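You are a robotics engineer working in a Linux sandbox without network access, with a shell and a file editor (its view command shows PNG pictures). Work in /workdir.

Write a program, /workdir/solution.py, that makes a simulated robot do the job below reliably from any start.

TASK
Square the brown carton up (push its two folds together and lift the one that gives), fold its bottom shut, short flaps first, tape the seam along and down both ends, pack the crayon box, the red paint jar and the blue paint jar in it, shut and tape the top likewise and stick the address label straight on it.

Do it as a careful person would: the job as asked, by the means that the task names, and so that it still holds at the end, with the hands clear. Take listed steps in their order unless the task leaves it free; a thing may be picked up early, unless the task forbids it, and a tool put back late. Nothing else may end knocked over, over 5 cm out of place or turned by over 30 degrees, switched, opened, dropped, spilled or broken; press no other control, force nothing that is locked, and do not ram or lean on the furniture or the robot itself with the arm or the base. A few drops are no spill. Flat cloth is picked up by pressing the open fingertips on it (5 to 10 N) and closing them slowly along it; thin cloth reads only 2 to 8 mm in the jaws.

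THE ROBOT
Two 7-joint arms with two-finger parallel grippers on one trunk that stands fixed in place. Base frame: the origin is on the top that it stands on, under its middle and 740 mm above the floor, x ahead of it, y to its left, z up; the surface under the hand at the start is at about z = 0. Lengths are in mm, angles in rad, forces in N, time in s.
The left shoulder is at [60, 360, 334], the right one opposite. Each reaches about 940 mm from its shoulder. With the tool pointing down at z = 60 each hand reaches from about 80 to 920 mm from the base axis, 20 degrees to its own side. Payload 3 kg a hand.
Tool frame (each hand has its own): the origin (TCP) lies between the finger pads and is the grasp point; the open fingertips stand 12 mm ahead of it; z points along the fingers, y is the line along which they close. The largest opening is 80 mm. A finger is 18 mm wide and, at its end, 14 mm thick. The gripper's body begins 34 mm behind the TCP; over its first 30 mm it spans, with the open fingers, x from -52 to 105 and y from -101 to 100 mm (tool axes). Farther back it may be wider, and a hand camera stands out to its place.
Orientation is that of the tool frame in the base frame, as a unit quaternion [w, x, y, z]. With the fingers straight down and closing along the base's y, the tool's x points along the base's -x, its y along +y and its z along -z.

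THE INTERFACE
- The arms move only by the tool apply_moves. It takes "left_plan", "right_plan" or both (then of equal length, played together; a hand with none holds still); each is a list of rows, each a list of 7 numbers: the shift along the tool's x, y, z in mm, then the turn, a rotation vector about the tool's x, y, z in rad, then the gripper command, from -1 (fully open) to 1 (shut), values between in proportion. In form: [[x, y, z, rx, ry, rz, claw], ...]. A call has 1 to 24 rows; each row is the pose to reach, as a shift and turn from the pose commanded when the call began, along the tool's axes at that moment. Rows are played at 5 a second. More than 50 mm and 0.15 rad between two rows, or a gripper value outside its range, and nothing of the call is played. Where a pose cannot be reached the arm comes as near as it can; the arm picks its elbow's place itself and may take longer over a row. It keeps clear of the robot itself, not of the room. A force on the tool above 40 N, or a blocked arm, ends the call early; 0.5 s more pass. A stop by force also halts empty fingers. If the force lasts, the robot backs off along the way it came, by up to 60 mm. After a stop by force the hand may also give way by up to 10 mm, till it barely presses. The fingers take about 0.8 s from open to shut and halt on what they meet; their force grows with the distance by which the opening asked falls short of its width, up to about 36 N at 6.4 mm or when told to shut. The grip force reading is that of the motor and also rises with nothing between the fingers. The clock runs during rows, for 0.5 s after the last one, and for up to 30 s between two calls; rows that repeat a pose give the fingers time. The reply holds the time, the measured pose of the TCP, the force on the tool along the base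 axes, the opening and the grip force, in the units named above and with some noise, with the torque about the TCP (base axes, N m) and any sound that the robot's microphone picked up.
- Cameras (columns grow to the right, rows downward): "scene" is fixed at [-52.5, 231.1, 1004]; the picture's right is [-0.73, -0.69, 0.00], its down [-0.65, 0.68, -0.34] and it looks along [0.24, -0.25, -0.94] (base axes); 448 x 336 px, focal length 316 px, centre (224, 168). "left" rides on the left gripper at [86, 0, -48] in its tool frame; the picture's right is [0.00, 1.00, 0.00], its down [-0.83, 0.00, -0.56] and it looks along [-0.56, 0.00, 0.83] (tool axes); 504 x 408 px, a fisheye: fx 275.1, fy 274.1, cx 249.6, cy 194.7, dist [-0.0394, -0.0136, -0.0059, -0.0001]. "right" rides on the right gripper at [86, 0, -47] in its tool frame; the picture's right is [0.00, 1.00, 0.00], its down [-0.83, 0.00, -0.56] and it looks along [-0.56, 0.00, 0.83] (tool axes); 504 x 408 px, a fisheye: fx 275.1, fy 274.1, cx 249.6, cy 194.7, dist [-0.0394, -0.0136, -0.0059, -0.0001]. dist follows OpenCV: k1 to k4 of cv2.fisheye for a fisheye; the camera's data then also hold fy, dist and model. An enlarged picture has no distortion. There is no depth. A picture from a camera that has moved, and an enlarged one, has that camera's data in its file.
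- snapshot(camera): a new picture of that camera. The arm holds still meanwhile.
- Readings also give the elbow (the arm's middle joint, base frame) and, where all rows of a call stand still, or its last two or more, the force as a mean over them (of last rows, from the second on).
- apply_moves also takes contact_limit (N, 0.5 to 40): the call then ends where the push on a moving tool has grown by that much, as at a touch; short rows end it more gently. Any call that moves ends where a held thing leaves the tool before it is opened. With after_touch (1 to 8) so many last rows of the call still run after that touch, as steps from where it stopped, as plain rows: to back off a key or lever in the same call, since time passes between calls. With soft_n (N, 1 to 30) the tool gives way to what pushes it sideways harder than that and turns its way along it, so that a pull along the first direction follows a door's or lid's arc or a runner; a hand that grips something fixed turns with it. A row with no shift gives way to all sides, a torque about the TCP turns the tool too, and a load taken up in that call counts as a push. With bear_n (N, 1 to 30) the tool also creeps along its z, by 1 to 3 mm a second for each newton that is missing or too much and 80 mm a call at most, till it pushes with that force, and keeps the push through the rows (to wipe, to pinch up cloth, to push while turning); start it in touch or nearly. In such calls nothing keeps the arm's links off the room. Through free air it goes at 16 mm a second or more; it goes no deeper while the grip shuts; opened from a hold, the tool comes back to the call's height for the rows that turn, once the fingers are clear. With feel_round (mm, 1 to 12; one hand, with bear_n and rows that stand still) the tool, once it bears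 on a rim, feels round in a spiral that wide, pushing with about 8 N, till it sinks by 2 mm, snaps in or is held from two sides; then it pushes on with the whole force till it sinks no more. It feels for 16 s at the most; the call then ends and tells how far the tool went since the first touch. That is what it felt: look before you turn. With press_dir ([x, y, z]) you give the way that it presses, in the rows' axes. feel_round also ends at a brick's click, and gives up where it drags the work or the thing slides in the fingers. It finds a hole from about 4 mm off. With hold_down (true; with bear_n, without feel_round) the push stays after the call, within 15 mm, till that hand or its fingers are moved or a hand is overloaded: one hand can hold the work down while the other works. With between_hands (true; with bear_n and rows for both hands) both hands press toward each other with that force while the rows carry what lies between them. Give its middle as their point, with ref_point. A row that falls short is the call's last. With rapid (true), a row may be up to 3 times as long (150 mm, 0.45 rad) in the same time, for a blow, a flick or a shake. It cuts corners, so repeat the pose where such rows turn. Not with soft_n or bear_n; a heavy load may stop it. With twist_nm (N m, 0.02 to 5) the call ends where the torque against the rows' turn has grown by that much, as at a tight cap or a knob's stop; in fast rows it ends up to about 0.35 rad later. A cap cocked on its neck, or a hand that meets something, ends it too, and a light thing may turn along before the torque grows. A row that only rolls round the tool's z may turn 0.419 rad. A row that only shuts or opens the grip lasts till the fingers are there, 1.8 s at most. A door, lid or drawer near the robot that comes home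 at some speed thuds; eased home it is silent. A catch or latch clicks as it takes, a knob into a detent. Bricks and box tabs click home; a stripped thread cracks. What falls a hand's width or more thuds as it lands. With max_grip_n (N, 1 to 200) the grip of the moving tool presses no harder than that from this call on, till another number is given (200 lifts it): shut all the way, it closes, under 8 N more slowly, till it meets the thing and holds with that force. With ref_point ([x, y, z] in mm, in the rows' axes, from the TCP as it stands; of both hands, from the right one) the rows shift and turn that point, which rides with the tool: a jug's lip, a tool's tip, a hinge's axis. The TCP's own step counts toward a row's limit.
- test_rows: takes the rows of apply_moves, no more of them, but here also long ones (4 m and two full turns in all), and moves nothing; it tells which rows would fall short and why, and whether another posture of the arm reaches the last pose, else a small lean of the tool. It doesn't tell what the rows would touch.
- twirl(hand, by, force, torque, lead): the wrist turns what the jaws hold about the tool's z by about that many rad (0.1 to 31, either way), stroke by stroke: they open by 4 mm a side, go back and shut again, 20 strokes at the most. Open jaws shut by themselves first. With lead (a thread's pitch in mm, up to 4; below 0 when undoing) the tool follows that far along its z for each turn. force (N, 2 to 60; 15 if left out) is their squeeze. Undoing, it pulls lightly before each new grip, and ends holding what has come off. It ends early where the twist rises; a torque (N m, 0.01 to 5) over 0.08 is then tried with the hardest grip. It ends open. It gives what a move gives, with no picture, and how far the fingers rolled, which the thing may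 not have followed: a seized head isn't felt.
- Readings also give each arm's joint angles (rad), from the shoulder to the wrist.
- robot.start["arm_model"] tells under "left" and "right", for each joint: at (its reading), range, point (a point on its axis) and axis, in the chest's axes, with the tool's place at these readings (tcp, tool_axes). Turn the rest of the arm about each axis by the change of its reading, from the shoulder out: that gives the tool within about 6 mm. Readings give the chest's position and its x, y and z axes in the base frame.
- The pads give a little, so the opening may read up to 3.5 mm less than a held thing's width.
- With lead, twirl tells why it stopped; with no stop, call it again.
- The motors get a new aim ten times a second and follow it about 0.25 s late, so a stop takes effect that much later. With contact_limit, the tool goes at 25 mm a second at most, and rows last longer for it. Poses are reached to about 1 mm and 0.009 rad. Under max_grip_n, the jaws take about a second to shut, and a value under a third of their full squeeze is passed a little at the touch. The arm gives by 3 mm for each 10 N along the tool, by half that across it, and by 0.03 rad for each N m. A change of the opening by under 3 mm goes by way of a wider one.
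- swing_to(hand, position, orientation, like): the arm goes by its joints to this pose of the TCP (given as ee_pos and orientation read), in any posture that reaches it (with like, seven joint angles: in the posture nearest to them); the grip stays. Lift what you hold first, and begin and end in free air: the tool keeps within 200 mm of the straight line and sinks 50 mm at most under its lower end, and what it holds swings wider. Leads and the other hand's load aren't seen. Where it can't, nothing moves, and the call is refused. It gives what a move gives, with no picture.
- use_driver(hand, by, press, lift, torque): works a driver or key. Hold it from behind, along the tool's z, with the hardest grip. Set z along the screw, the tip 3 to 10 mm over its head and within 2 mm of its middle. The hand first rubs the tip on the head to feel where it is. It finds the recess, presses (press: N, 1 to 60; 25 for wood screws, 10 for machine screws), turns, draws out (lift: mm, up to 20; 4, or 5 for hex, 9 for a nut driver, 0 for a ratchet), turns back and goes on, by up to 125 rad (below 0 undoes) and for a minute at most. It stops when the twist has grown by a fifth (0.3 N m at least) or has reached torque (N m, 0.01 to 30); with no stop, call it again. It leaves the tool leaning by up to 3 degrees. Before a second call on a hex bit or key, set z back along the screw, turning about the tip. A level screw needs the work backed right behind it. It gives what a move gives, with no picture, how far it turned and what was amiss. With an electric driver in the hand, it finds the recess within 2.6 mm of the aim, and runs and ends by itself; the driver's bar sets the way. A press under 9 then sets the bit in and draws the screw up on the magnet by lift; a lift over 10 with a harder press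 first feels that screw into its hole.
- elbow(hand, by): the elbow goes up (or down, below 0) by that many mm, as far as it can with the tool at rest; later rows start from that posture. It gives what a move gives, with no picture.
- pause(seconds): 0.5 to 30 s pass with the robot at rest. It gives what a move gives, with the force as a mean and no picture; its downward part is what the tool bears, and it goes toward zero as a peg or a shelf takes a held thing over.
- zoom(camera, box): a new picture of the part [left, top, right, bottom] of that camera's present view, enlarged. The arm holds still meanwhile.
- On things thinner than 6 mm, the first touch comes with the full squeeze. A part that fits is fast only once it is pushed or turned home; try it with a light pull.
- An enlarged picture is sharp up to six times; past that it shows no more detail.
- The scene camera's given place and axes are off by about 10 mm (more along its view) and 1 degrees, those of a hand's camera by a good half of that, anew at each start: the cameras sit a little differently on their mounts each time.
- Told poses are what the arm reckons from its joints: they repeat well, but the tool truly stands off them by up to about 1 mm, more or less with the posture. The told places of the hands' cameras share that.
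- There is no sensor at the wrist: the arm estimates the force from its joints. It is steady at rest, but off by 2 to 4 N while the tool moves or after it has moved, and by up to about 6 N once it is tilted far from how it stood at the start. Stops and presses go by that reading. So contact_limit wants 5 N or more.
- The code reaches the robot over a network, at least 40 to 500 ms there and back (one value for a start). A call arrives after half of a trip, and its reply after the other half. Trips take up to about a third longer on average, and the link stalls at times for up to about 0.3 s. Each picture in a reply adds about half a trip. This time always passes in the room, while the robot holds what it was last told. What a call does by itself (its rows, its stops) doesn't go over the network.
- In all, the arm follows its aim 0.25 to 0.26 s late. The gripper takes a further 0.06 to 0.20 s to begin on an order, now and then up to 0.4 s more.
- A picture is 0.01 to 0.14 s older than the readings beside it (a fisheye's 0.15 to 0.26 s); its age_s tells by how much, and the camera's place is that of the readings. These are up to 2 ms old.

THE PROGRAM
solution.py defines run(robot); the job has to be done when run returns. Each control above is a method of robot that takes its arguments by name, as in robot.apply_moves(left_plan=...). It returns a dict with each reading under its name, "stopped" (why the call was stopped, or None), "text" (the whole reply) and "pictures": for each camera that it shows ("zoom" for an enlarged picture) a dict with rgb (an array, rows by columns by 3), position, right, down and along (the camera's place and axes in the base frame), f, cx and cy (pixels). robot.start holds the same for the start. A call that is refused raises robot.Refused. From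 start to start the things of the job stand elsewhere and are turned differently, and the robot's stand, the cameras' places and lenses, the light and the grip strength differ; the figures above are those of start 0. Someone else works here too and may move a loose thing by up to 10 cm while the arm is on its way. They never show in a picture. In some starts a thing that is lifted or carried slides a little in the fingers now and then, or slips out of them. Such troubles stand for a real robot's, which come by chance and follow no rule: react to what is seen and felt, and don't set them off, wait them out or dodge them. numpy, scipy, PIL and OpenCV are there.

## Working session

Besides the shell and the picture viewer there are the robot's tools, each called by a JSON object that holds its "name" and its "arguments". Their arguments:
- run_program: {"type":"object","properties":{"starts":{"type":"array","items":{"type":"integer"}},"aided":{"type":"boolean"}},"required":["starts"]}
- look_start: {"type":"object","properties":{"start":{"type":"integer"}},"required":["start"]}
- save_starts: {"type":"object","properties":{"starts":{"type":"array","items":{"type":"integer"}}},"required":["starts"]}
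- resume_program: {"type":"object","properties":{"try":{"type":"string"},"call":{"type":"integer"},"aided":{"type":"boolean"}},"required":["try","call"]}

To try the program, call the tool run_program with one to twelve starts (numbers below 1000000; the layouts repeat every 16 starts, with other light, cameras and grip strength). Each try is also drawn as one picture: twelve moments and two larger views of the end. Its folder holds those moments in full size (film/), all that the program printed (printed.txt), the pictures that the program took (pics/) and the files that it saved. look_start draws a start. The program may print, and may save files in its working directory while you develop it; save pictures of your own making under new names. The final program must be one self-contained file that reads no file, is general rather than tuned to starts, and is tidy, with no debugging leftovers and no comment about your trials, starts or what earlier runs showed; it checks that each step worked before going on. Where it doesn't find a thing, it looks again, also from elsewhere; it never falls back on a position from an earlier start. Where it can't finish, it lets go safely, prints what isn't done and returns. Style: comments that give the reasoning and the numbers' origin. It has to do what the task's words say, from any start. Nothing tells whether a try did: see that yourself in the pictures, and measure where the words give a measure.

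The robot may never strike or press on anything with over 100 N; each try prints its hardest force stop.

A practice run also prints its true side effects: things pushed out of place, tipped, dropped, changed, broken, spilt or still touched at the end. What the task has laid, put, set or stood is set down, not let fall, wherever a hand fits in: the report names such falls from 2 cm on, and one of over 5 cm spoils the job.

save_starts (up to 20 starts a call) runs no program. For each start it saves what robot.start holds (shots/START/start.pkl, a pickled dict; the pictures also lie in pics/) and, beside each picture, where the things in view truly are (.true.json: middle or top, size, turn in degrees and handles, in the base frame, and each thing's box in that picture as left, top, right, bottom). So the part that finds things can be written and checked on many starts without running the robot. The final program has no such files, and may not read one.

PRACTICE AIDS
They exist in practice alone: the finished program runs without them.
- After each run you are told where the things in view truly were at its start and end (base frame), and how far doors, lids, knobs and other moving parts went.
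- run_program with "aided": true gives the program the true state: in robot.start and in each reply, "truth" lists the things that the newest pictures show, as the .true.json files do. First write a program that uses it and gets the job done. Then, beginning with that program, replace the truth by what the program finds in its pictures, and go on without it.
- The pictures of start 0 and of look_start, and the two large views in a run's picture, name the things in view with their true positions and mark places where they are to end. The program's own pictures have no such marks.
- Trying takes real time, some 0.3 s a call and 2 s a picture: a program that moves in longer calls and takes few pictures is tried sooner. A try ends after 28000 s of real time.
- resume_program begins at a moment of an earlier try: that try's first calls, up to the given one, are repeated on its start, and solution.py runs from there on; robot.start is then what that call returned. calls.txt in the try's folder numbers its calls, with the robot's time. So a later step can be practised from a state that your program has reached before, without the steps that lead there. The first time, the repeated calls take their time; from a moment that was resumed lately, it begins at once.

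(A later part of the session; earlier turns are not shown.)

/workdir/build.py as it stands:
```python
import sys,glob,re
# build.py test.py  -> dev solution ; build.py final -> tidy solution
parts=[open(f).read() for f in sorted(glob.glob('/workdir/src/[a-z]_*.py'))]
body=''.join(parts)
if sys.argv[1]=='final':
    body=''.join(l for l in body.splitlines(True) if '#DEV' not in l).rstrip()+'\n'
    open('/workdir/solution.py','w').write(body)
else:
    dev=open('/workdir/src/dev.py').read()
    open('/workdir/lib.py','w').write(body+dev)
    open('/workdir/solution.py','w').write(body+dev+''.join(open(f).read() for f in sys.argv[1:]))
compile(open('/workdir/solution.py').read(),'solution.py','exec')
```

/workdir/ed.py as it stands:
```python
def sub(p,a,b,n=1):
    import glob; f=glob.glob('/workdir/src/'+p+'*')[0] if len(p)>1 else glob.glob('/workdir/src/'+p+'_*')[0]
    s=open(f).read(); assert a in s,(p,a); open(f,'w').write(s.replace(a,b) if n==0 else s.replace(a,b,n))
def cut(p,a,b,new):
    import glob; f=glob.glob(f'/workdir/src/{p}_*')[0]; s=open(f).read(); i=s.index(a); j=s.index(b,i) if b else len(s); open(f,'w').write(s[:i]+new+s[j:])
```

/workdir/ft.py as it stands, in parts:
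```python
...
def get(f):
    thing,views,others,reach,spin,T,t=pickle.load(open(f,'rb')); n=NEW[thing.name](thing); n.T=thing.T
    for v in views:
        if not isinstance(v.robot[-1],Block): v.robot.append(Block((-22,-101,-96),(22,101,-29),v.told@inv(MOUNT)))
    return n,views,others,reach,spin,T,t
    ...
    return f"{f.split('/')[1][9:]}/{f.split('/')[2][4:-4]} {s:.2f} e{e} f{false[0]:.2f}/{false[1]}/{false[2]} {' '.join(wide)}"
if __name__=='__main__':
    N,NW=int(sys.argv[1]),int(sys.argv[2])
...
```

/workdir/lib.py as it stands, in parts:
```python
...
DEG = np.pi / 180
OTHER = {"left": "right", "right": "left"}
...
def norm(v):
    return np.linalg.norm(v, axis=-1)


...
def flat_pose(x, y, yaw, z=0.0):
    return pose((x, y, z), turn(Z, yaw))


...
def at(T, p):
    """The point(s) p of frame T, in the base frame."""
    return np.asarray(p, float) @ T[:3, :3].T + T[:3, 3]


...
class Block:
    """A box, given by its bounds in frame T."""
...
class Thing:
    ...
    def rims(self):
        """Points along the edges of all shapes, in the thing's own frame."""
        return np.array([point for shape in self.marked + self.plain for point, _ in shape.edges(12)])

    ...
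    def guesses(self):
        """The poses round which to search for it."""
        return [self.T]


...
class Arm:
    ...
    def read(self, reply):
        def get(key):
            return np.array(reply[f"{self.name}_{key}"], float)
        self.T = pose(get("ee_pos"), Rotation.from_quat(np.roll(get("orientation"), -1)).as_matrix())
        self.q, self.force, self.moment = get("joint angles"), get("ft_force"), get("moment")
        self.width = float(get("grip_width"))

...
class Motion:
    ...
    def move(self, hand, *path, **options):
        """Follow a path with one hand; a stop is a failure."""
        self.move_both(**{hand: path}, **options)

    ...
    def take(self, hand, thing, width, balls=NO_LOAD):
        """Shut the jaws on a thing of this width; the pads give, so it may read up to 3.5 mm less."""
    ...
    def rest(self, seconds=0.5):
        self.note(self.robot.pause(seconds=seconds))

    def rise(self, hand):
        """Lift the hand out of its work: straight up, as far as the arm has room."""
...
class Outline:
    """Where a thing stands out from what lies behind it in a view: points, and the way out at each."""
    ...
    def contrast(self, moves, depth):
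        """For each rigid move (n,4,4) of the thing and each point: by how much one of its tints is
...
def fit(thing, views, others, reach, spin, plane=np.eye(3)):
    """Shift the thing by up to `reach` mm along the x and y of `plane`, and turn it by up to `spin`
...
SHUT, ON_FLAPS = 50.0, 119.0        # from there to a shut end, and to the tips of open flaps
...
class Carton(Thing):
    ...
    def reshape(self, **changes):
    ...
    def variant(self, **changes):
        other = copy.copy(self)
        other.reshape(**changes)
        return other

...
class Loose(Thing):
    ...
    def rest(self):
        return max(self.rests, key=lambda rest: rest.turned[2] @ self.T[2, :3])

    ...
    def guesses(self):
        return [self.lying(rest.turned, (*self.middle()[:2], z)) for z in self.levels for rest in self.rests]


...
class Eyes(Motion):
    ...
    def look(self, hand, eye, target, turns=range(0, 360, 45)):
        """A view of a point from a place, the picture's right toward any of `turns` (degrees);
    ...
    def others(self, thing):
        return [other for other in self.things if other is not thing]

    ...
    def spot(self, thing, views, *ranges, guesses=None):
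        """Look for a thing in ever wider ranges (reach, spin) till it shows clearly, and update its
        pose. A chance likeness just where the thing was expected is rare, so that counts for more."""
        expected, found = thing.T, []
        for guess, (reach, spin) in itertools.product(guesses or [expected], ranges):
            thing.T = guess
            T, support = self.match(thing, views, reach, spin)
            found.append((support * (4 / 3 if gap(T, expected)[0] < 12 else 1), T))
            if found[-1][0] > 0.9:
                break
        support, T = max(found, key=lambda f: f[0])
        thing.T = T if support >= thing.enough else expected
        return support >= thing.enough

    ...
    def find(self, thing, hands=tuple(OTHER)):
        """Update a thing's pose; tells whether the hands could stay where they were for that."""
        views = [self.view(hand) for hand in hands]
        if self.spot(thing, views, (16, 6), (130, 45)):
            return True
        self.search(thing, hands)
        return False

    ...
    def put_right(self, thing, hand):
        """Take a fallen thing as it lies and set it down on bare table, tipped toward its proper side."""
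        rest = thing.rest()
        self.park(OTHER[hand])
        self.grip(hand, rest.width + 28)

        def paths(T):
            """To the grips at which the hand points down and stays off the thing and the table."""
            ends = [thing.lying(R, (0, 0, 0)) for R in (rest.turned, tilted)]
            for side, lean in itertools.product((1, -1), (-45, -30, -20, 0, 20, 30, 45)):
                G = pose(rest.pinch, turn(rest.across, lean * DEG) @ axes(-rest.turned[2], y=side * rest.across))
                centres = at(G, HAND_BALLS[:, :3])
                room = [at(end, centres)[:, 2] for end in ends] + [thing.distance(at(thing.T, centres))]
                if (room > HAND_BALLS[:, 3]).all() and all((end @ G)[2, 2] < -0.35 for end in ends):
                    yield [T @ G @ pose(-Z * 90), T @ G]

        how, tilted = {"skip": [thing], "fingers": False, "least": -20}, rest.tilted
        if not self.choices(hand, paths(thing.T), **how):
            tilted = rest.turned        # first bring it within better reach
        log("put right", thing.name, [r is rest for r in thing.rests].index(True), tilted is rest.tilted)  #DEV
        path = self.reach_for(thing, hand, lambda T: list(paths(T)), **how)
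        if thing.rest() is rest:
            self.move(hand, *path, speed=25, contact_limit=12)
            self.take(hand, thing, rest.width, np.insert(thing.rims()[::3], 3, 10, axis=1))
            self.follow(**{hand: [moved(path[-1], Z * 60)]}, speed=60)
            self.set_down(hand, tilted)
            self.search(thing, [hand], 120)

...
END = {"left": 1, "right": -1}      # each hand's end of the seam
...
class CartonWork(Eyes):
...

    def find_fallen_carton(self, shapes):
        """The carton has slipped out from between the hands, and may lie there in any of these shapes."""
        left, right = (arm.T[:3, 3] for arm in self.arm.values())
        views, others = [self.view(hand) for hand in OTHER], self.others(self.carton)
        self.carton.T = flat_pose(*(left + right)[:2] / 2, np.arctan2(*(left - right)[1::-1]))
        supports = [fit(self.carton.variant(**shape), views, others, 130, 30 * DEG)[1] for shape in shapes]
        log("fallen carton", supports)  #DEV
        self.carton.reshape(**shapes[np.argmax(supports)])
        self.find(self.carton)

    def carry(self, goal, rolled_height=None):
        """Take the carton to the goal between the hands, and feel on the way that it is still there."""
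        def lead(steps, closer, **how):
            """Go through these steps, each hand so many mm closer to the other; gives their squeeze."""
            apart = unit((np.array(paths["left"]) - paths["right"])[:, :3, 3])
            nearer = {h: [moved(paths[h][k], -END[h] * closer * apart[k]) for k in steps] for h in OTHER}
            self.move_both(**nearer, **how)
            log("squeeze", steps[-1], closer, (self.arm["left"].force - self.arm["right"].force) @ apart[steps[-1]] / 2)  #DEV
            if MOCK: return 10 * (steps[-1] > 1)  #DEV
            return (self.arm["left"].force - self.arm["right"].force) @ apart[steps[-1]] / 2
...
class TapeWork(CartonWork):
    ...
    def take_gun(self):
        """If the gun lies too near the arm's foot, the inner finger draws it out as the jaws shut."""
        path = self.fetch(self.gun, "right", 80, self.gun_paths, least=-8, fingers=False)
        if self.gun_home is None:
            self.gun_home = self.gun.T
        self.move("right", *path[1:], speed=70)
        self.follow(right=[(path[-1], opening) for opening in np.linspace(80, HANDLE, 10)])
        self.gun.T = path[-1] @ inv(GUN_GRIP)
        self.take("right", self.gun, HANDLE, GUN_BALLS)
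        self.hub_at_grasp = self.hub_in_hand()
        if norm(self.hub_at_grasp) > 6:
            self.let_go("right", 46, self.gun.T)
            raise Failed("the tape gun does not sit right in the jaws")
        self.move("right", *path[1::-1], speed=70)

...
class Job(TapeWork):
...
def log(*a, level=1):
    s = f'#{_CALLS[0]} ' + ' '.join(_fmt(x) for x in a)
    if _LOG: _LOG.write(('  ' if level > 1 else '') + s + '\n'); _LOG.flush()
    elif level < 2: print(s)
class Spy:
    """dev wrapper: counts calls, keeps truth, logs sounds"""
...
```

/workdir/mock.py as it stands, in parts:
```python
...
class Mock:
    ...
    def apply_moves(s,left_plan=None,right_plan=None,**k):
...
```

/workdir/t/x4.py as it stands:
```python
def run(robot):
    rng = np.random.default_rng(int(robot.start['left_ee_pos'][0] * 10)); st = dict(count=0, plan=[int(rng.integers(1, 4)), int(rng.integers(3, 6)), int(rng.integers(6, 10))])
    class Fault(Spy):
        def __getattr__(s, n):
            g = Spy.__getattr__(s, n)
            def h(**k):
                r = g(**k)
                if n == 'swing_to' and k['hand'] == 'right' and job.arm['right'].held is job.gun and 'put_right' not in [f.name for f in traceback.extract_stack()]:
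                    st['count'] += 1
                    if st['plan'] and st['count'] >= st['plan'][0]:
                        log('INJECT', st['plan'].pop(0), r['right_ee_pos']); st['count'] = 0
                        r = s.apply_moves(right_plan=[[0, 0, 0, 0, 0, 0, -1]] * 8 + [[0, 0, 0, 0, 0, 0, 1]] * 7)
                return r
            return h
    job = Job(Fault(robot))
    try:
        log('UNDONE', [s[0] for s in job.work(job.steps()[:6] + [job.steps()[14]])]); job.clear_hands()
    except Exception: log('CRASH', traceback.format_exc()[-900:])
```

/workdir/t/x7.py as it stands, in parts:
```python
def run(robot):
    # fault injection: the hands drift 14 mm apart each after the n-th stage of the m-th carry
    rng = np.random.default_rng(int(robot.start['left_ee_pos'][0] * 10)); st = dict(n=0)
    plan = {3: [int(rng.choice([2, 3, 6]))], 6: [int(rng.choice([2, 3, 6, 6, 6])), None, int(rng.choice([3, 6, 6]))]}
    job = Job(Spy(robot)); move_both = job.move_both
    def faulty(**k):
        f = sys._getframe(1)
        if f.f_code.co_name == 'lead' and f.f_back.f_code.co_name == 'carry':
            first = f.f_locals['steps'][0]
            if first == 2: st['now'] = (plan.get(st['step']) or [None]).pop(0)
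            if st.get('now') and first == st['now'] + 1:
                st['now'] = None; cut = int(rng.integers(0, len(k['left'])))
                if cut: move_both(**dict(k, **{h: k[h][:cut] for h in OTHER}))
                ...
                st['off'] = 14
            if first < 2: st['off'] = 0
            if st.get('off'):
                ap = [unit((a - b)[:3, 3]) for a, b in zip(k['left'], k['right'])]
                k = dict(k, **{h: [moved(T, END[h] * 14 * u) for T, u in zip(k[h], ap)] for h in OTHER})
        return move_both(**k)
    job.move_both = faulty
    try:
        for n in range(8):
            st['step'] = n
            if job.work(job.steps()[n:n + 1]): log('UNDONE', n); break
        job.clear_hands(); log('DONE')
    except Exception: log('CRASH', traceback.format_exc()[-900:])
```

```bash
cd /workdir && cat > q3.py <<'EOF'
from ft import *
import glob
def one(f):
    cv2.setNumThreads(1)
    try: thing,views,others,reach,spin,T0,t=get(f)
    except Exception as e: return f+' '+repr(e)[:40]
    if len(views)<2: return ''
    out=[]
    for k,g in enumerate(thing.guesses()):
        thing.T=g; T,s=fit(thing,views,others,reach,np.pi); thing.T=T
        O=[o for o in (Outline(thing,v,others) for v in views) if len(o.points)]
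        if not O: continue
        w=np.concatenate([o.weight for o in O]); c=np.concatenate([o.contrast(np.eye(4)[None],.25)[0] for o in O])
        out.append((s,k,np.tanh(c)@w/w.sum(),w.sum()))
    out.sort(reverse=True)
    return f[5:-4]+' '+' | '.join(f'r{k} s{s:.2f} f{c:.2f} n{n:.0f}' for s,k,c,n in out[:3])
if __name__=='__main__':
    fs=sorted(glob.glob('runs/06[3-6]*/spot*_tap240.pkl')+glob.glob('runs/074*/spot*_tap240.pkl'))
    print(len(fs)); print('\n'.join(x for x in Pool(2).map(one,fs,1) if x))
EOF
time python3 q3.py
```

```text
41
065_start2/spot77_tap240 r1 s0.92 f0.74 n94 | r3 s0.28 f0.14 n105 | r0 s0.22 f0.15 n236
066_start10/spot144_tap240 r0 s0.87 f0.88 n196 | r2 s0.53 f0.73 n81 | r3 s0.41 f0.24 n131
066_start10/spot169_tap240 r3 s0.85 f0.75 n163 | r4 s0.61 f0.49 n90 | r0 s0.34 f0.27 n250
066_start10/spot253_tap240 r2 s0.57 f0.57 n115 | r1 s0.07 f0.10 n73 | r3 s0.05 f0.27 n96
066_start10/spot257_tap240 r2 s0.59 f0.57 n113 | r3 s0.07 f0.12 n150 | r1 s0.03 f0.09 n88
066_start10/spot260_tap240 r4 s0.03 f0.23 n159 | r1 s0.02 f0.08 n94 | r3 s0.01 f0.11 n145
066_start10/spot263_tap240 r2 s0.10 f0.16 n109 | r1 s0.02 f0.05 n150 | r3 s0.01 f0.12 n109
066_start10/spot266_tap240 r2 s0.55 f0.65 n99 | r4 s0.31 f0.36 n75 | r0 s0.24 f0.30 n228
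066_start11/spot143_tap240 r2 s0.25 f0.32 n109 | r1 s0.10 f0.22 n115 | r3 s0.09 f0.20 n75
066_start11/spot146_tap240 r3 s0.19 f0.24 n107 | r4 s0.18 f0.13 n119 | r2 s0.07 f0.21 n92
066_start11/spot150_tap240 r2 s0.64 f0.48 n80 | r3 s0.41 f0.51 n54 | r0 s0.27 f0.27 n155
066_start11/spot226_tap240 r3 s0.80 f0.66 n120 | r4 s0.34 f0.33 n127 | r2 s0.26 f0.26 n108
066_start11/spot265_tap240 r3 s0.94 f0.76 n139 | r4 s0.64 f0.55 n108 | r2 s0.42 f0.36 n95
066_start11/spot293_tap240 r3 s0.96 f0.78 n140 | r4 s0.65 f0.56 n106 | r2 s0.41 f0.36 n95
066_start6/spot154_tap240 r1 s0.65 f0.64 n44 | r3 s0.54 f0.70 n32 | r2 s0.14 f0.15 n55
066_start6/spot166_tap240 r3 s0.89 f0.83 n79 | r4 s0.44 f0.44 n137 | r0 s0.23 f0.22 n231
066_start6/spot237_tap240 r3 s0.86 f0.75 n142 | r2 s0.37 f0.36 n98 | r1 s0.26 f0.18 n127
066_start7/spot157_tap240 r4 s0.23 f0.46 n66 | r2 s0.21 f0.31 n98 | r0 s0.20 f0.29 n225
066_start7/spot160_tap240 r2 s0.72 f0.73 n89 | r4 s0.37 f0.45 n68 | r3 s0.27 f0.34 n78
066_start8/spot154_tap240 r4 s0.13 f0.29 n145 | r2 s0.05 f0.17 n98 | r1 s0.03 f0.18 n111
066_start8/spot157_tap240 r2 s0.09 f0.17 n96 | r1 s0.04 f0.16 n117 | r3 s0.01 f0.11 n131
066_start8/spot160_tap240 r0 s0.29 f0.30 n144 | r2 s0.23 f0.30 n69 | r1 s0.22 f0.32 n67
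066_start8/spot163_tap240 r0 s0.32 f0.29 n135 | r2 s0.25 f0.41 n54 | r3 s0.20 f0.32 n40
066_start8/spot166_tap240 r1 s0.31 f0.22 n90 | r0 s0.26 f0.23 n171 | r2 s0.20 f0.27 n60
066_start8/spot173_tap240 r4 s0.13 f0.29 n146 | r2 s0.13 f0.20 n92 | r1 s0.09 f0.21 n118
066_start8/spot176_tap240 r2 s0.09 f0.16 n98 | r1 s0.02 f0.17 n110 | r4 s0.01 f0.11 n123
066_start8/spot179_tap240 r0 s0.29 f0.29 n142 | r3 s0.20 f0.13 n78 | r2 s0.19 f0.27 n60
066_start8/spot182_tap240 r0 s0.34 f0.29 n135 | r1 s0.24 f0.23 n80 | r2 s0.20 f0.43 n54
066_start8/spot185_tap240 r1 s0.31 f0.22 n90 | r0 s0.20 f0.24 n170 | r2 s0.17 f0.30 n63
066_start8/spot192_tap240 r4 s0.13 f0.29 n145 | r1 s0.09 f0.21 n117 | r2 s0.07 f0.14 n97
066_start8/spot195_tap240 r2 s0.11 f0.16 n99 | r1 s0.02 f0.16 n119 | r4 s0.01 f0.11 n123
066_start8/spot198_tap240 r3 s0.41 f0.38 n39 | r0 s0.29 f0.29 n141 | r2 s0.23 f0.31 n69
066_start8/spot201_tap240 r0 s0.33 f0.29 n134 | r3 s0.22 f0.23 n37 | r1 s0.22 f0.27 n82
066_start8/spot204_tap240 r1 s0.28 f0.22 n90 | r0 s0.23 f0.24 n168 | r2 s0.12 f0.23 n55
066_start9/spot143_tap240 r2 s0.53 f0.58 n108 | r0 s0.38 f0.30 n234 | r1 s0.09 f0.25 n130
066_start9/spot183_tap240 r1 s0.89 f0.71 n93 | r0 s0.16 f0.10 n235 | r2 s0.15 f0.20 n110
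066_start9/spot223_tap240 r2 s0.68 f0.60 n112 | r4 s0.20 f0.23 n157 | r0 s0.20 f0.16 n265
066_start9/spot337_tap240 r0 s0.91 f0.74 n249 | r2 s0.13 f0.44 n124 | r3 s0.08 f0.31 n115
074_start7/spot191_tap240 r4 s0.92 f0.63 n103 | r3 s0.90 f0.75 n134 | r2 s0.30 f0.31 n110
074_start7/spot218_tap240 r3 s0.94 f0.79 n155 | r0 s0.23 f0.20 n233 | r4 s0.18 f0.47 n93
074_start7/spot249_tap240 r0 s0.98 f0.84 n212 | r4 s0.33 f0.38 n84 | r3 s0.29 f0.29 n142
real	6m10.274s
user	10m19.281s
sys	1m46.898s
```

```bash
cd /workdir && cat > q2.py <<'EOF'
from ed import *
cut('g','    def find_fallen_carton','    def carry(self','''    def find_fallen_carton(self, shapes):
        """The carton has slipped out from between the hands, and may have tumbled into any of these
        shapes, up to 200 mm to either side. The arms keep above all that room till it is found."""
        left, right = (arm.T[:3, 3] for arm in self.arm.values())
        self.carton.T = T = flat_pose(*(left + right)[:2] / 2, np.arctan2(*(left - right)[1::-1]))
        for hand in OTHER:
            self.rise(hand)
        self.unseen = [Block((-140, -280, 0), (140, 280, 2 * ON_FLAPS), T)]
        views = [view for hand, end in END.items()
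                 for view in self.look(hand, at(T, (end * 220, 60, 450)), at(T, Z * 100))]
        self.unseen = []
        fits = [fit(self.carton.variant(**shape), views, self.others(self.carton), 200, 30 * DEG) for shape in shapes]
        best = np.argmax([support for _, support in fits])
        log("fallen carton", len(views), [s for _, s in fits])  #DEV
        self.carton.reshape(**shapes[best])
        self.carton.T = fits[best][0]
        self.find(self.carton)

''')
sub('f','''        support, T = max(found, key=lambda f: f[0])
''','''        best = max(support for support, _ in found)
        support, T = next(f for f in found if f[0] >= 0.94 * best)      # of near equals, the likelier
''')
sub('f','''            self.move(hand, *path, speed=25, contact_limit=12)
            self.take(hand, thing, rest.width, np.insert(thing.rims()[::3], 3, 10, axis=1))
''','''            self.fallen = thing, [hand]     # if the jaws miss it, it lies otherwise than it seemed to
            self.move(hand, *path, speed=25, contact_limit=12)
            self.take(hand, thing, rest.width, np.insert(thing.rims()[::3], 3, 10, axis=1))
            self.fallen = None
''')
sub('f','tries=6','tries=10')
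sub('h','norm(self.hub_at_grasp) > 6:','norm(self.hub_at_grasp) > 8:     # the camera alone may err by 5 mm')
sub('a','The poses round which to search for it.','The poses round which to search for it, the likeliest first.')
EOF
python3 q2.py; cat ev.py; python3 ev.py 53 | grep -v -e 065_ -e 066_ | cut -c1-190 | head -50
```

```text
import glob,re,sys,collections
cnt=collections.Counter()
for d in sorted(glob.glob('runs/*')):
    if int(d[5:8])<int(sys.argv[1]): continue
    try: L=open(d+'/log.txt').read().splitlines()
    except: continue
    held=None; ev=[]; n0=0
    for l in L:
        m=re.match(r'\s*#(\d+) (.*)',l)
        if not m: continue
        n,b=int(m[1]),m[2]
        if b.startswith('take '): held=' '.join(b.split()[1:-1]).split()[-1]; cnt[held]+=1; n0=n
        if 'held thing left' in b and not b.startswith(('FAILED','CRASH')): ev.append(f"{n}:{held}+{n-n0} {b.split()[1]}{re.search(r'[[].*?]',b)[0]}")
        if b.startswith('hub') and (float(b.split()[1])<0.7): ev.append(f'{n}:{b}')
    if ev: print(d[5:],ev)
print(cnt)
054_start22 ['380:gun+42 right[231.2 -572.1 132.3]']
056_start17 ['136:hub 0.41 [0.75 0.00 -1.25]', '171:gun+36 right[210.0 -577.0 31.9]']
056_start3 ['442:gun+73 left[-31.2 116.8 94.6]']
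058_start101 ['147:hub 0.01 [-0.75 0.00 -16.8]']
058_start104 ['337:hub 0.64 [1.00 0.00 -2.50]']
058_start105 ['284:jar+1 left[237.3 112.5 110.0]', '396:gun+8 right[612.4 -491.3 309.7]']
058_start114 ['257:jar+1 left[343.2 195.8 110.2]', '268:jar+1 left[361.8 179.2 110.5]']
059_start116 ['246:box+2 left[397.4 -144.6 198.9]', '398:gun+42 right[328.4 -479.3 95.2]']
059_start118 ['426:hub 0.08 [-6.00 0.00 6.75]', '453:hub 0.03 [-9.00 0.00 -14.0]']
062_start128 ['267:jar+1 left[390.4 253.0 111.1]']
062_start131 ['167:hub 0.38 [3.75 2.75 0.00]', '394:hub 0.50 [2.75 2.50 0.00]', '429:hub 0.49 [3.75 2.75 -0.25]']
062_start132 ['420:gun+5 right[439.3 -394.9 181.2]']
062_start135 ['263:box+2 left[367.4 -32.8 199.1]']
063_start135 ['47:gun+35 left[440.2 114.3 113.1]']
074_start7 ['179:gun+20 right[514.9 -451.7 269.2]', '238:gun+13 right[409.9 -470.7 212.9]']
Counter({'gun': 172, 'leaflet': 107, 'jar': 103, 'box': 56, 'label': 42})/workdir/ev.py:13: FutureWarning: Possible nested set at position 1
  if 'held thing left' in b and not b.startswith(('FAILED','CRASH')): ev.append(f"{n}:{held}+{n-n0} {b.split()[1]}{re.search(r'[[].*?]',b)[0]}")
```

```bash
cd /workdir && python3 - <<'EOF'
s=open('t/x7.py').read()
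s=s.replace("plan = {3: [int(rng.choice([2, 3, 6]))], 6: [int(rng.choice([2, 3, 6, 6, 6])), None, int(rng.choice([3, 6, 6]))]}",
"""plan = {3: [int(rng.choice([2, 3, 6])) * 0 + 6], 7: [int(rng.choice([2, 3, 6, 6, 6])), None, int(rng.choice([3, 6, 6]))]}
    r2 = np.random.default_rng(int(robot.start['left_ee_pos'][1] * 10)); gs = dict(count=0, plan=[int(r2.integers(2, 7)), int(r2.integers(5, 10))])
    class Fault(Spy):
        def __getattr__(s, n):
            g = Spy.__getattr__(s, n)
            def h(**k):
                r = g(**k)
                if n == 'swing_to' and k['hand'] == 'right' and job.arm['right'].held is job.gun and 'put_right' not in [f.name for f in traceback.extract_stack()]:
                    gs['count'] += 1
                    if gs['plan'] and gs['count'] >= gs['plan'][0]:
                        log('INJECT gun', gs['plan'].pop(0), r['right_ee_pos']); gs['count'] = 0
                        r = s.apply_moves(right_plan=[[0, 0, 0, 0, 0, 0, -1]] * 8 + [[0, 0, 0, 0, 0, 0, 1]] * 7)
                return r
            return h""").replace("Job(Spy(robot))","Job(Fault(robot))").replace("for n in range(8):","for n in [*range(6), 14]:")
open('t/x8.py','w').write(s)
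EOF
python3 build.py t/x8.py
```

```text
(no output)
```

{"name": "run_program", "arguments": {"starts": [4,15,7,6,8,11], "aided": true}}

```text
start 4: the program ran to its end; ended at 592 s after 218 calls; force stops 0; side effects: none; picture: runs/075_start4/film.png
truly, at the start (base frame, mm): crayon box middle [325.0, 256.0, 17.0], turned 179.0 degrees; brown carton inside top [68.0, -165.0, 74.0], turned -90.0 degrees; paint jar middle [364.0, 166.0, 26.0], turned 176.0 degrees; paint jar middle [274.0, 172.0, 26.0], turned 176.0 degrees; address label middle [22.0, 165.0, 75.0], turned -90.0 degrees; carton leaflet middle [510.0, -165.0, 133.0], turned -90.0 degrees; goods board middle [322.0, 214.0, 3.0], turned 176.0 degrees; purple painting shirt middle [370.0, 541.0, 6.0], its own corners (two of the hem, then the upper outer ends) [[203.0, 310.0, 8.0], [536.0, 310.0, 3.0], [622.0, 655.0, 3.0], [118.0, 655.0, 8.0]], the middle of its top edge [370.0, 744.0, 6.0], 100% lying open; orange painting shirt middle [330.0, 541.0, 2.0], its own corners (two of the hem, then the upper outer ends) [[163.0, 310.0, 2.0], [497.0, 310.0, 2.0], [582.0, 656.0, 2.0], [78.0, 656.0, 3.0]], the middle of its top edge [330.0, 744.0, 2.0], 100% lying open; brown carton left top flap middle [190.0, -135.0, 8.0], turned to 0.0 degrees (shut 90.0, open 0.0); brown carton front top flap middle [194.0, -165.0, 2.0], turned to 0.0 degrees (shut 90.0, open 0.0)
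truly, at the end (base frame, mm): brown carton middle [382.0, -147.0, 119.0], turned -81.0 degrees; crayon box middle [325.0, 256.0, 17.0], turned 179.0 degrees; brown carton inside top [453.0, -136.0, 161.0], turned -81.0 degrees; paint jar middle [364.0, 166.0, 26.0], turned 176.0 degrees; paint jar middle [274.0, 172.0, 26.0], turned 176.0 degrees; address label middle [22.0, 165.0, 75.0], turned -90.0 degrees; brown carton right bottom flap middle [463.0, -202.0, 164.0], turned to 89.0 degrees (shut 90.0, open 0.0); brown carton right wall middle [469.0, -237.0, 119.0], turned to 89.7 degrees (shut 90.0, open 0.0); brown carton front bottom flap middle [409.0, -143.0, 190.0], turned to 50.2 degrees (shut 90.0, open 0.0); purple painting shirt middle [370.0, 541.0, 6.0], its own corners (two of the hem, then the upper outer ends) [[203.0, 310.0, 8.0], [536.0, 310.0, 3.0], [622.0, 655.0, 3.0], [118.0, 655.0, 8.0]], the middle of its top edge [370.0, 744.0, 6.0], 100% lying open; orange painting shirt middle [330.0, 541.0, 2.0], its own corners (two of the hem, then the upper outer ends) [[163.0, 310.0, 2.0], [497.0, 310.0, 2.0], [582.0, 656.0, 2.0], [78.0, 656.0, 3.0]], the middle of its top edge [330.0, 744.0, 2.0], 100% lying open; brown carton back bottom flap middle [497.0, -130.0, 189.0], turned to 51.6 degrees (shut 90.0, open 0.0); brown carton right top flap middle [469.0, -237.0, 39.0], turned to -0.0 degrees (shut 90.0, open 0.0)
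truly, parts that move: brown carton left top flap turns from 90 (shut) to 0 (open) degrees: 0 at the start, 0 to 0.4 on the way, 0.3 at the end; brown carton front top flap turns from 90 (shut) to 0 (open) degrees: 0 at the start, 0 to 1.4 on the way, 0.9 at the end; brown carton back top flap turns from 90 (shut) to 0 (open) degrees: 0 at the start, 0 to 1.4 on the way, 1 at the end; brown carton back wall turns from 90 (shut) to 0 (open) degrees: 178 at the start, 45 to 178 on the way, 90.3 at the end; brown carton left wall turns from 90 (shut) to 0 (open) degrees: 2 at the start, 2 to 135 on the way, 89.7 at the end; brown carton back bottom flap turns from 90 (shut) to 0 (open) degrees: 0 at the start, 0 to 88 on the way, 51.6 at the end; brown carton front bottom flap turns from 90 (shut) to 0 (open) degrees: 0 at the start, 0 to 85.7 on the way, 50.2 at the end; brown carton left bottom flap turns from 90 (shut) to 0 (open) degrees: 0 at the start, 0 to 150.5 on the way, 88.5 at the end
Trying again, as the carton slipped out of the hands.
Trying again, as the tape gun slipped out of the fingers.
Trying again, as the right hand found no way to [ 457. -687.  122.].
Trying again, as the right hand found no way to [ 457. -687.  122.].
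Trying again, as the right hand found no way to [ 457. -687.  122.].
Trying again, as the right hand found no way to [ 457. -687.  122.].
Trying again, as the right hand found no way to [ 457. -687.  122.].
Trying again, as the right hand found no way to [ 457. -687.  122.].
Trying again, as the right hand found no way to [ 457. -687.  122.].
Trying again, as the right hand found no way to [ 457. -687.  122.].
Could not tape the bottom: the right hand found no way to [ 457. -687.  122.].

start 15: the program ran to its end; ended at 306 s after 113 calls; force stops 0; side effects: none; picture: runs/075_start15/film.png
truly, at the start (base frame, mm): crayon box middle [265.0, 70.0, 17.0], turned 95.0 degrees; paint jar middle [180.0, 21.0, 26.0], turned 92.0 degrees; paint jar middle [176.0, 111.0, 26.0], turned 92.0 degrees; address label middle [22.0, 165.0, 75.0], turned -90.0 degrees; carton leaflet middle [510.0, -165.0, 133.0], turned -90.0 degrees; red tape gun middle [170.0, -515.0, 29.0], turned 10.0 degrees; goods board middle [223.0, 68.0, 3.0], turned 92.0 degrees; brown carton right top flap middle [191.0, -335.0, 4.0], turned to -0.0 degrees (shut 90.0, open 0.0); brown carton back top flap middle [194.0, -305.0, 11.0], turned to 0.0 degrees (shut 90.0, open 0.0)
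truly, at the end (base frame, mm): brown carton middle [331.0, -194.0, 2.0], turned -82.0 degrees; crayon box middle [265.0, 70.0, 17.0], turned 95.0 degrees; paint jar middle [180.0, 21.0, 26.0], turned 92.0 degrees; paint jar middle [176.0, 111.0, 26.0], turned 92.0 degrees; address label middle [22.0, 165.0, 75.0], turned -90.0 degrees; brown carton right wall middle [345.0, -295.0, 74.0], turned to 89.3 degrees (shut 90.0, open 0.0); brown carton right top flap middle [425.0, -284.0, 74.0], turned to -0.0 degrees (shut 90.0, open 0.0); brown carton back wall middle [331.0, -195.0, 145.0], turned to 90.7 degrees (shut 90.0, open 0.0); brown carton back top flap middle [414.0, -183.0, 145.0], turned to 0.2 degrees (shut 90.0, open 0.0); brown carton right bottom flap middle [266.0, -307.0, 74.0], turned to -0.0 degrees (shut 90.0, open 0.0); purple painting shirt middle [370.0, 541.0, 6.0], its own corners (two of the hem, then the upper outer ends) [[203.0, 310.0, 8.0], [536.0, 310.0, 3.0], [621.0, 655.0, 3.0], [118.0, 655.0, 8.0]], the middle of its top edge [370.0, 744.0, 6.0], 100% lying open; brown carton back bottom flap middle [248.0, -207.0, 145.0], turned to 0.1 degrees (shut 90.0, open 0.0); orange painting shirt middle [330.0, 541.0, 2.0], its own corners (two of the hem, then the upper outer ends) [[163.0, 310.0, 2.0], [497.0, 310.0, 2.0], [582.0, 656.0, 2.0], [77.0, 656.0, 3.0]], the middle of its top edge [330.0, 744.0, 2.0], 100% lying open; red tape gun middle [170.0, -515.0, 29.0], turned 10.0 degrees
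truly, parts that move: brown carton right top flap turns from 90 (shut) to 0 (open) degrees: -0 at the start, -0 to -0 on the way, -0 at the end; brown carton back top flap turns from 90 (shut) to 0 (open) degrees: 0 at the start, 0 to 0.2 on the way, 0.2 at the end; brown carton front top flap turns from 90 (shut) to 0 (open) degrees: 0 at the start, 0 to 0.9 on the way, 0.9 at the end; brown carton left top flap turns from 90 (shut) to 0 (open) degrees: 0 at the start, 0 to 0.5 on the way, 0.4 at the end; brown carton back wall turns from 90 (shut) to 0 (open) degrees: 178 at the start, 45 to 178 on the way, 90.7 at the end; brown carton left wall turns from 90 (shut) to 0 (open) degrees: 2 at the start, 2 to 135 on the way, 89.3 at the end; brown carton back bottom flap turns from 90 (shut) to 0 (open) degrees: 0 at the start, 0 to 0.1 on the way, 0.1 at the end; brown carton front bottom flap turns from 90 (shut) to 0 (open) degrees: 0 at the start, 0 to 1.2 on the way, 1.2 at the end
Trying again, as the carton slipped out of the hands.
Trying again, as the hands found no way to their work.
Trying again, as the hands found no way to their work.
Trying again, as the hands found no way to their work.
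Trying again, as the hands found no way to their work.
Trying again, as the hands found no way to their work.
Trying again, as the hands found no way to their work.
Trying again, as the hands found no way to their work.
Trying again, as the hands found no way to their work.
Could not stand it bottom up: the hands found no way to their work.

start 7: the program ran to its end; ended at 485 s after 217 calls; force stops 0; side effects: none; picture: runs/075_start7/film.png
truly, at the start (base frame, mm): crayon box middle [348.0, 145.0, 17.0], turned 21.0 degrees; brown carton inside top [81.0, -87.0, 74.0], turned -88.0 degrees; paint jar middle [278.0, 213.0, 26.0], turned 18.0 degrees; paint jar middle [364.0, 241.0, 26.0], turned 18.0 degrees; address label middle [27.0, 177.0, 75.0], turned -113.0 degrees; carton leaflet middle [492.0, -173.0, 133.0], turned -92.0 degrees; purple painting shirt middle [370.0, 541.0, 6.0], its own corners (two of the hem, then the upper outer ends) [[203.0, 310.0, 8.0], [536.0, 310.0, 3.0], [622.0, 655.0, 3.0], [118.0, 655.0, 8.0]], the middle of its top edge [370.0, 744.0, 6.0], 100% lying open; orange painting shirt middle [330.0, 541.0, 2.0], its own corners (two of the hem, then the upper outer ends) [[163.0, 310.0, 2.0], [497.0, 310.0, 2.0], [582.0, 656.0, 2.0], [78.0, 656.0, 3.0]], the middle of its top edge [330.0, 744.0, 2.0], 100% lying open; goods board middle [335.0, 184.0, 3.0], turned 18.0 degrees
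truly, at the end (base frame, mm): brown carton middle [381.0, -155.0, 119.0], turned -79.0 degrees; crayon box middle [348.0, 145.0, 17.0], turned 21.0 degrees; brown carton inside top [451.0, -141.0, 161.0], turned -79.0 degrees; paint jar middle [278.0, 213.0, 26.0], turned 18.0 degrees; paint jar middle [364.0, 241.0, 26.0], turned 18.0 degrees; address label middle [27.0, 177.0, 75.0], turned -113.0 degrees; brown carton right bottom flap middle [464.0, -207.0, 165.0], turned to 87.6 degrees (shut 90.0, open 0.0); brown carton right wall middle [470.0, -242.0, 119.0], turned to 89.3 degrees (shut 90.0, open 0.0); brown carton front bottom flap middle [408.0, -150.0, 190.0], turned to 50.4 degrees (shut 90.0, open 0.0); purple painting shirt middle [370.0, 541.0, 6.0], its own corners (two of the hem, then the upper outer ends) [[203.0, 310.0, 8.0], [536.0, 310.0, 3.0], [622.0, 655.0, 3.0], [118.0, 655.0, 8.0]], the middle of its top edge [370.0, 744.0, 6.0], 100% lying open; orange painting shirt middle [330.0, 541.0, 2.0], its own corners (two of the hem, then the upper outer ends) [[163.0, 310.0, 2.0], [497.0, 310.0, 2.0], [582.0, 656.0, 2.0], [78.0, 656.0, 3.0]], the middle of its top edge [330.0, 744.0, 2.0], 100% lying open; brown carton back bottom flap middle [495.0, -135.0, 189.0], turned to 51.3 degrees (shut 90.0, open 0.0); brown carton right top flap middle [470.0, -242.0, 39.0], turned to 0.0 degrees (shut 90.0, open 0.0)
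truly, parts that move: brown carton back top flap turns from 90 (shut) to 0 (open) degrees: 0 at the start, 0 to 1.3 on the way, 0.6 at the end; brown carton front top flap turns from 90 (shut) to 0 (open) degrees: 0 at the start, 0 to 1 on the way, 1 at the end; brown carton left top flap turns from 90 (shut) to 0 (open) degrees: 0 at the start, 0 to 0.5 on the way, 0.3 at the end; brown carton back wall turns from 90 (shut) to 0 (open) degrees: 178 at the start, 45 to 178 on the way, 90.7 at the end; brown carton back bottom flap turns from 90 (shut) to 0 (open) degrees: 0 at the start, -1.8 to 87.6 on the way, 51.3 at the end; brown carton left wall turns from 90 (shut) to 0 (open) degrees: 2 at the start, 2 to 135 on the way, 89.3 at the end; brown carton right top flap turns from 90 (shut) to 0 (open) degrees: -0 at the start, -0 to -0 on the way, 0 at the end; brown carton left bottom flap turns from 90 (shut) to 0 (open) degrees: 0 at the start, 0 to 152 on the way, 88.5 at the end
Trying again, as the carton slipped out of the hands.
Trying again, as the tape gun slipped out of the fingers.
Trying again, as the right hand found no way to [ 646. -823.  121.].
Trying again, as the right hand found no way to [ 646. -823.  121.].
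Trying again, as the right hand found no way to [ 646. -823.  121.].
Trying again, as the right hand found no way to [ 646. -823.  121.].
Trying again, as the right hand found no way to [ 646. -823.  121.].
Trying again, as the right hand found no way to [ 646. -823.  121.].
Trying again, as the right hand found no way to [ 646. -823.  121.].
Trying again, as the right hand found no way to [ 646. -823.  121.].
Could not tape the bottom: the right hand found no way to [ 646. -823.  121.].

start 6: the program ran to its end; ended at 297 s after 115 calls; force stops 0; side effects: none; picture: runs/075_start6/film.png
truly, at the start (base frame, mm): brown carton middle [111.0, -165.0, 2.0], turned -90.0 degrees; crayon box middle [321.0, 199.0, 17.0], turned 103.0 degrees; brown carton inside top [68.0, -165.0, 74.0], turned -90.0 degrees; paint jar middle [243.0, 140.0, 26.0], turned 100.0 degrees; paint jar middle [228.0, 229.0, 26.0], turned 100.0 degrees; address label middle [22.0, 165.0, 75.0], turned -90.0 degrees; carton leaflet middle [510.0, -165.0, 133.0], turned -90.0 degrees; goods board middle [280.0, 192.0, 3.0], turned 100.0 degrees; brown carton front top flap middle [194.0, -165.0, 2.0], turned to 0.0 degrees (shut 90.0, open 0.0); brown carton left top flap middle [190.0, -135.0, 8.0], turned to 0.0 degrees (shut 90.0, open 0.0); brown carton back top flap middle [194.0, -305.0, 11.0], turned to 0.0 degrees (shut 90.0, open 0.0); purple painting shirt middle [370.0, 541.0, 6.0], its own corners (two of the hem, then the upper outer ends) [[203.0, 310.0, 8.0], [536.0, 310.0, 3.0], [621.0, 655.0, 3.0], [118.0, 655.0, 8.0]], the middle of its top edge [370.0, 744.0, 6.0], 100% lying open; orange painting shirt middle [330.0, 541.0, 2.0], its own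 corners (two of the hem, then the upper outer ends) [[163.0, 310.0, 2.0], [497.0, 310.0, 2.0], [582.0, 656.0, 2.0], [77.0, 656.0, 3.0]], the middle of its top edge [330.0, 744.0, 2.0], 100% lying open
truly, at the end (base frame, mm): brown carton middle [332.0, -192.0, 2.0], turned -82.0 degrees; crayon box middle [321.0, 199.0, 17.0], turned 103.0 degrees; paint jar middle [243.0, 140.0, 26.0], turned 100.0 degrees; paint jar middle [228.0, 229.0, 26.0], turned 100.0 degrees; address label middle [22.0, 165.0, 75.0], turned -90.0 degrees; brown carton right wall middle [346.0, -294.0, 74.0], turned to 89.1 degrees (shut 90.0, open 0.0); brown carton right top flap middle [425.0, -283.0, 73.0], turned to -0.0 degrees (shut 90.0, open 0.0); brown carton back wall middle [332.0, -194.0, 145.0], turned to 90.9 degrees (shut 90.0, open 0.0); brown carton back top flap middle [415.0, -182.0, 145.0], turned to 0.1 degrees (shut 90.0, open 0.0); brown carton right bottom flap middle [267.0, -305.0, 73.0], turned to -0.0 degrees (shut 90.0, open 0.0); purple painting shirt middle [370.0, 541.0, 6.0], its own corners (two of the hem, then the upper outer ends) [[203.0, 310.0, 8.0], [536.0, 310.0, 3.0], [621.0, 655.0, 3.0], [118.0, 655.0, 8.0]], the middle of its top edge [370.0, 744.0, 6.0], 100% lying open; brown carton back bottom flap middle [249.0, -206.0, 145.0], turned to 0.2 degrees (shut 90.0, open 0.0); orange painting shirt middle [330.0, 541.0, 2.0], its own corners (two of the hem, then the upper outer ends) [[163.0, 310.0, 2.0], [497.0, 310.0, 2.0], [582.0, 656.0, 2.0], [77.0, 656.0, 3.0]], the middle of its top edge [330.0, 744.0, 2.0], 100% lying open; red tape gun middle [170.0, -515.0, 29.0], turned 10.0 degrees
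truly, parts that move: brown carton front top flap turns from 90 (shut) to 0 (open) degrees: 0 at the start, 0 to 0.8 on the way, 0.8 at the end; brown carton left top flap turns from 90 (shut) to 0 (open) degrees: 0 at the start, 0 to 0.5 on the way, 0.4 at the end; brown carton back top flap turns from 90 (shut) to 0 (open) degrees: 0 at the start, 0 to 0.1 on the way, 0.1 at the end; brown carton left wall turns from 90 (shut) to 0 (open) degrees: 2 at the start, 2 to 135 on the way, 89.1 at the end; brown carton back wall turns from 90 (shut) to 0 (open) degrees: 178 at the start, 45 to 178 on the way, 90.9 at the end; brown carton back bottom flap turns from 90 (shut) to 0 (open) degrees: 0 at the start, 0 to 0.2 on the way, 0.2 at the end; brown carton front bottom flap turns from 90 (shut) to 0 (open) degrees: 0 at the start, 0 to 1.1 on the way, 1.1 at the end; brown carton right top flap turns from 90 (shut) to 0 (open) degrees: -0 at the start, -0 to -0 on the way, -0 at the end
Trying again, as the carton slipped out of the hands.
Trying again, as the hands found no way to their work.
Trying again, as the hands found no way to their work.
Trying again, as the hands found no way to their work.
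Trying again, as the hands found no way to their work.
Trying again, as the hands found no way to their work.
Trying again, as the hands found no way to their work.
Trying again, as the hands found no way to their work.
Trying again, as the hands found no way to their work.
Could not stand it bottom up: the hands found no way to their work.

start 8: the program ran to its end; ended at 315 s after 113 calls; force stops 0; side effects: none; picture: runs/075_start8/film.png
truly, at the start (base frame, mm): crayon box middle [263.0, 108.0, 17.0], turned 88.0 degrees; brown carton inside top [68.0, -165.0, 74.0], turned -90.0 degrees; paint jar middle [173.0, 70.0, 26.0], turned 85.0 degrees; paint jar middle [180.0, 160.0, 26.0], turned 85.0 degrees; address label middle [22.0, 165.0, 75.0], turned -90.0 degrees; carton leaflet middle [510.0, -165.0, 133.0], turned -90.0 degrees; brown carton back top flap middle [194.0, -305.0, 11.0], turned to 0.0 degrees (shut 90.0, open 0.0); goods board middle [221.0, 111.0, 3.0], turned 85.0 degrees; red tape gun middle [170.0, -515.0, 29.0], turned 10.0 degrees; brown carton front top flap middle [194.0, -165.0, 2.0], turned to 0.0 degrees (shut 90.0, open 0.0)
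truly, at the end (base frame, mm): crayon box middle [263.0, 108.0, 17.0], turned 88.0 degrees; paint jar middle [173.0, 70.0, 26.0], turned 85.0 degrees; paint jar middle [180.0, 160.0, 26.0], turned 85.0 degrees; address label middle [22.0, 165.0, 75.0], turned -90.0 degrees; brown carton right wall middle [341.0, -296.0, 74.0], turned to 87.5 degrees (shut 90.0, open 0.0); brown carton right top flap middle [420.0, -285.0, 73.0], turned to -0.0 degrees (shut 90.0, open 0.0); brown carton back wall middle [327.0, -198.0, 145.0], turned to 92.5 degrees (shut 90.0, open 0.0); brown carton back top flap middle [410.0, -187.0, 145.0], turned to 0.2 degrees (shut 90.0, open 0.0); brown carton right bottom flap middle [261.0, -306.0, 73.0], turned to -0.0 degrees (shut 90.0, open 0.0); purple painting shirt middle [370.0, 541.0, 6.0], its own corners (two of the hem, then the upper outer ends) [[203.0, 310.0, 8.0], [536.0, 310.0, 3.0], [621.0, 655.0, 3.0], [118.0, 655.0, 8.0]], the middle of its top edge [370.0, 744.0, 6.0], 100% lying open; brown carton back bottom flap middle [244.0, -209.0, 145.0], turned to 0.1 degrees (shut 90.0, open 0.0); orange painting shirt middle [330.0, 541.0, 2.0], its own corners (two of the hem, then the upper outer ends) [[163.0, 310.0, 2.0], [497.0, 310.0, 2.0], [582.0, 656.0, 2.0], [77.0, 656.0, 3.0]], the middle of its top edge [330.0, 744.0, 2.0], 100% lying open; red tape gun middle [170.0, -515.0, 29.0], turned 10.0 degrees
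truly, parts that move: brown carton back top flap turns from 90 (shut) to 0 (open) degrees: 0 at the start, 0 to 0.2 on the way, 0.2 at the end; brown carton front top flap turns from 90 (shut) to 0 (open) degrees: 0 at the start, 0 to 0.8 on the way, 0.8 at the end; brown carton left top flap turns from 90 (shut) to 0 (open) degrees: 0 at the start, 0 to 0.4 on the way, 0.3 at the end; brown carton back wall turns from 90 (shut) to 0 (open) degrees: 178 at the start, 45 to 178 on the way, 92.5 at the end; brown carton left wall turns from 90 (shut) to 0 (open) degrees: 2 at the start, 2 to 135 on the way, 87.5 at the end; brown carton back bottom flap turns from 90 (shut) to 0 (open) degrees: 0 at the start, 0 to 0.1 on the way, 0.1 at the end; brown carton front bottom flap turns from 90 (shut) to 0 (open) degrees: 0 at the start, 0 to 0.9 on the way, 0.9 at the end; brown carton left bottom flap turns from 90 (shut) to 0 (open) degrees: 0 at the start, 0 to 0 on the way, 0 at the end
Trying again, as the carton slipped out of the hands.
Trying again, as the hands found no way to their work.
Trying again, as the hands found no way to their work.
Trying again, as the hands found no way to their work.
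Trying again, as the hands found no way to their work.
Trying again, as the hands found no way to their work.
Trying again, as the hands found no way to their work.
Trying again, as the hands found no way to their work.
Trying again, as the hands found no way to their work.
Could not stand it bottom up: the hands found no way to their work.

start 11: the program ran to its end; ended at 296 s after 112 calls; force stops 1, the hardest at 40 N; side effects: none; picture: runs/075_start11/film.png
truly, at the start (base frame, mm): brown carton middle [161.0, -103.0, 2.0], turned -89.0 degrees; crayon box middle [376.0, 143.0, 17.0], turned 12.0 degrees; brown carton inside top [119.0, -104.0, 74.0], turned -89.0 degrees; paint jar middle [318.0, 222.0, 26.0], turned 9.0 degrees; paint jar middle [407.0, 235.0, 26.0], turned 9.0 degrees; address label middle [-2.0, 175.0, 75.0], turned -91.0 degrees; carton leaflet middle [506.0, -164.0, 133.0], turned -82.0 degrees; goods board middle [369.0, 184.0, 3.0], turned 9.0 degrees; purple painting shirt middle [370.0, 541.0, 6.0], its own corners (two of the hem, then the upper outer ends) [[203.0, 310.0, 8.0], [536.0, 310.0, 3.0], [622.0, 655.0, 3.0], [118.0, 655.0, 8.0]], the middle of its top edge [370.0, 744.0, 6.0], 100% lying open; orange painting shirt middle [330.0, 541.0, 2.0], its own corners (two of the hem, then the upper outer ends) [[163.0, 310.0, 2.0], [497.0, 310.0, 2.0], [582.0, 656.0, 2.0], [78.0, 656.0, 3.0]], the middle of its top edge [330.0, 744.0, 2.0], 100% lying open
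truly, at the end (base frame, mm): brown carton middle [361.0, -179.0, 2.0], turned -88.0 degrees; crayon box middle [376.0, 143.0, 17.0], turned 12.0 degrees; paint jar middle [318.0, 222.0, 26.0], turned 9.0 degrees; paint jar middle [407.0, 235.0, 26.0], turned 9.0 degrees; address label middle [-2.0, 175.0, 75.0], turned -91.0 degrees; brown carton right wall middle [365.0, -283.0, 74.0], turned to 88.5 degrees (shut 90.0, open 0.0); brown carton right top flap middle [445.0, -279.0, 73.0], turned to -0.0 degrees (shut 90.0, open 0.0); brown carton back wall middle [361.0, -183.0, 145.0], turned to 91.5 degrees (shut 90.0, open 0.0); brown carton right bottom flap middle [286.0, -286.0, 73.0], turned to -0.0 degrees (shut 90.0, open 0.0); brown carton back top flap middle [445.0, -179.0, 145.0], turned to 0.1 degrees (shut 90.0, open 0.0); purple painting shirt middle [370.0, 541.0, 6.0], its own corners (two of the hem, then the upper outer ends) [[203.0, 310.0, 8.0], [536.0, 310.0, 3.0], [622.0, 655.0, 3.0], [118.0, 655.0, 8.0]], the middle of its top edge [370.0, 744.0, 6.0], 100% lying open; orange painting shirt middle [330.0, 541.0, 2.0], its own corners (two of the hem, then the upper outer ends) [[163.0, 310.0, 2.0], [497.0, 310.0, 2.0], [582.0, 656.0, 2.0], [78.0, 656.0, 3.0]], the middle of its top edge [330.0, 744.0, 2.0], 100% lying open; brown carton back bottom flap middle [277.0, -186.0, 145.0], turned to 0.2 degrees (shut 90.0, open 0.0); red tape gun middle [168.0, -542.0, 29.0], turned -1.0 degrees
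truly, parts that move: brown carton back top flap turns from 90 (shut) to 0 (open) degrees: 0 at the start, 0 to 0.1 on the way, 0.1 at the end; brown carton right top flap turns from 90 (shut) to 0 (open) degrees: -0 at the start, -0 to -0 on the way, -0 at the end; brown carton front top flap turns from 90 (shut) to 0 (open) degrees: 0 at the start, 0 to 1.1 on the way, 1.1 at the end; brown carton left top flap turns from 90 (shut) to 0 (open) degrees: 0 at the start, 0 to 0.4 on the way, 0.3 at the end; brown carton back wall turns from 90 (shut) to 0 (open) degrees: 178 at the start, 45 to 178 on the way, 91.5 at the end; brown carton left wall turns from 90 (shut) to 0 (open) degrees: 2 at the start, 2 to 135 on the way, 88.5 at the end; brown carton back bottom flap turns from 90 (shut) to 0 (open) degrees: 0 at the start, 0 to 0.2 on the way, 0.2 at the end; brown carton front bottom flap turns from 90 (shut) to 0 (open) degrees: 0 at the start, 0 to 1.2 on the way, 1.2 at the end
Trying again, as the carton slipped out of the hands.
Trying again, as the hands found no way to their work.
Trying again, as the hands found no way to their work.
Trying again, as the hands found no way to their work.
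Trying again, as the hands found no way to their work.
Trying again, as the hands found no way to their work.
Trying again, as the hands found no way to their work.
Trying again, as the hands found no way to their work.
Trying again, as the hands found no way to their work.
Could not stand it bottom up: the hands found no way to their work.
```

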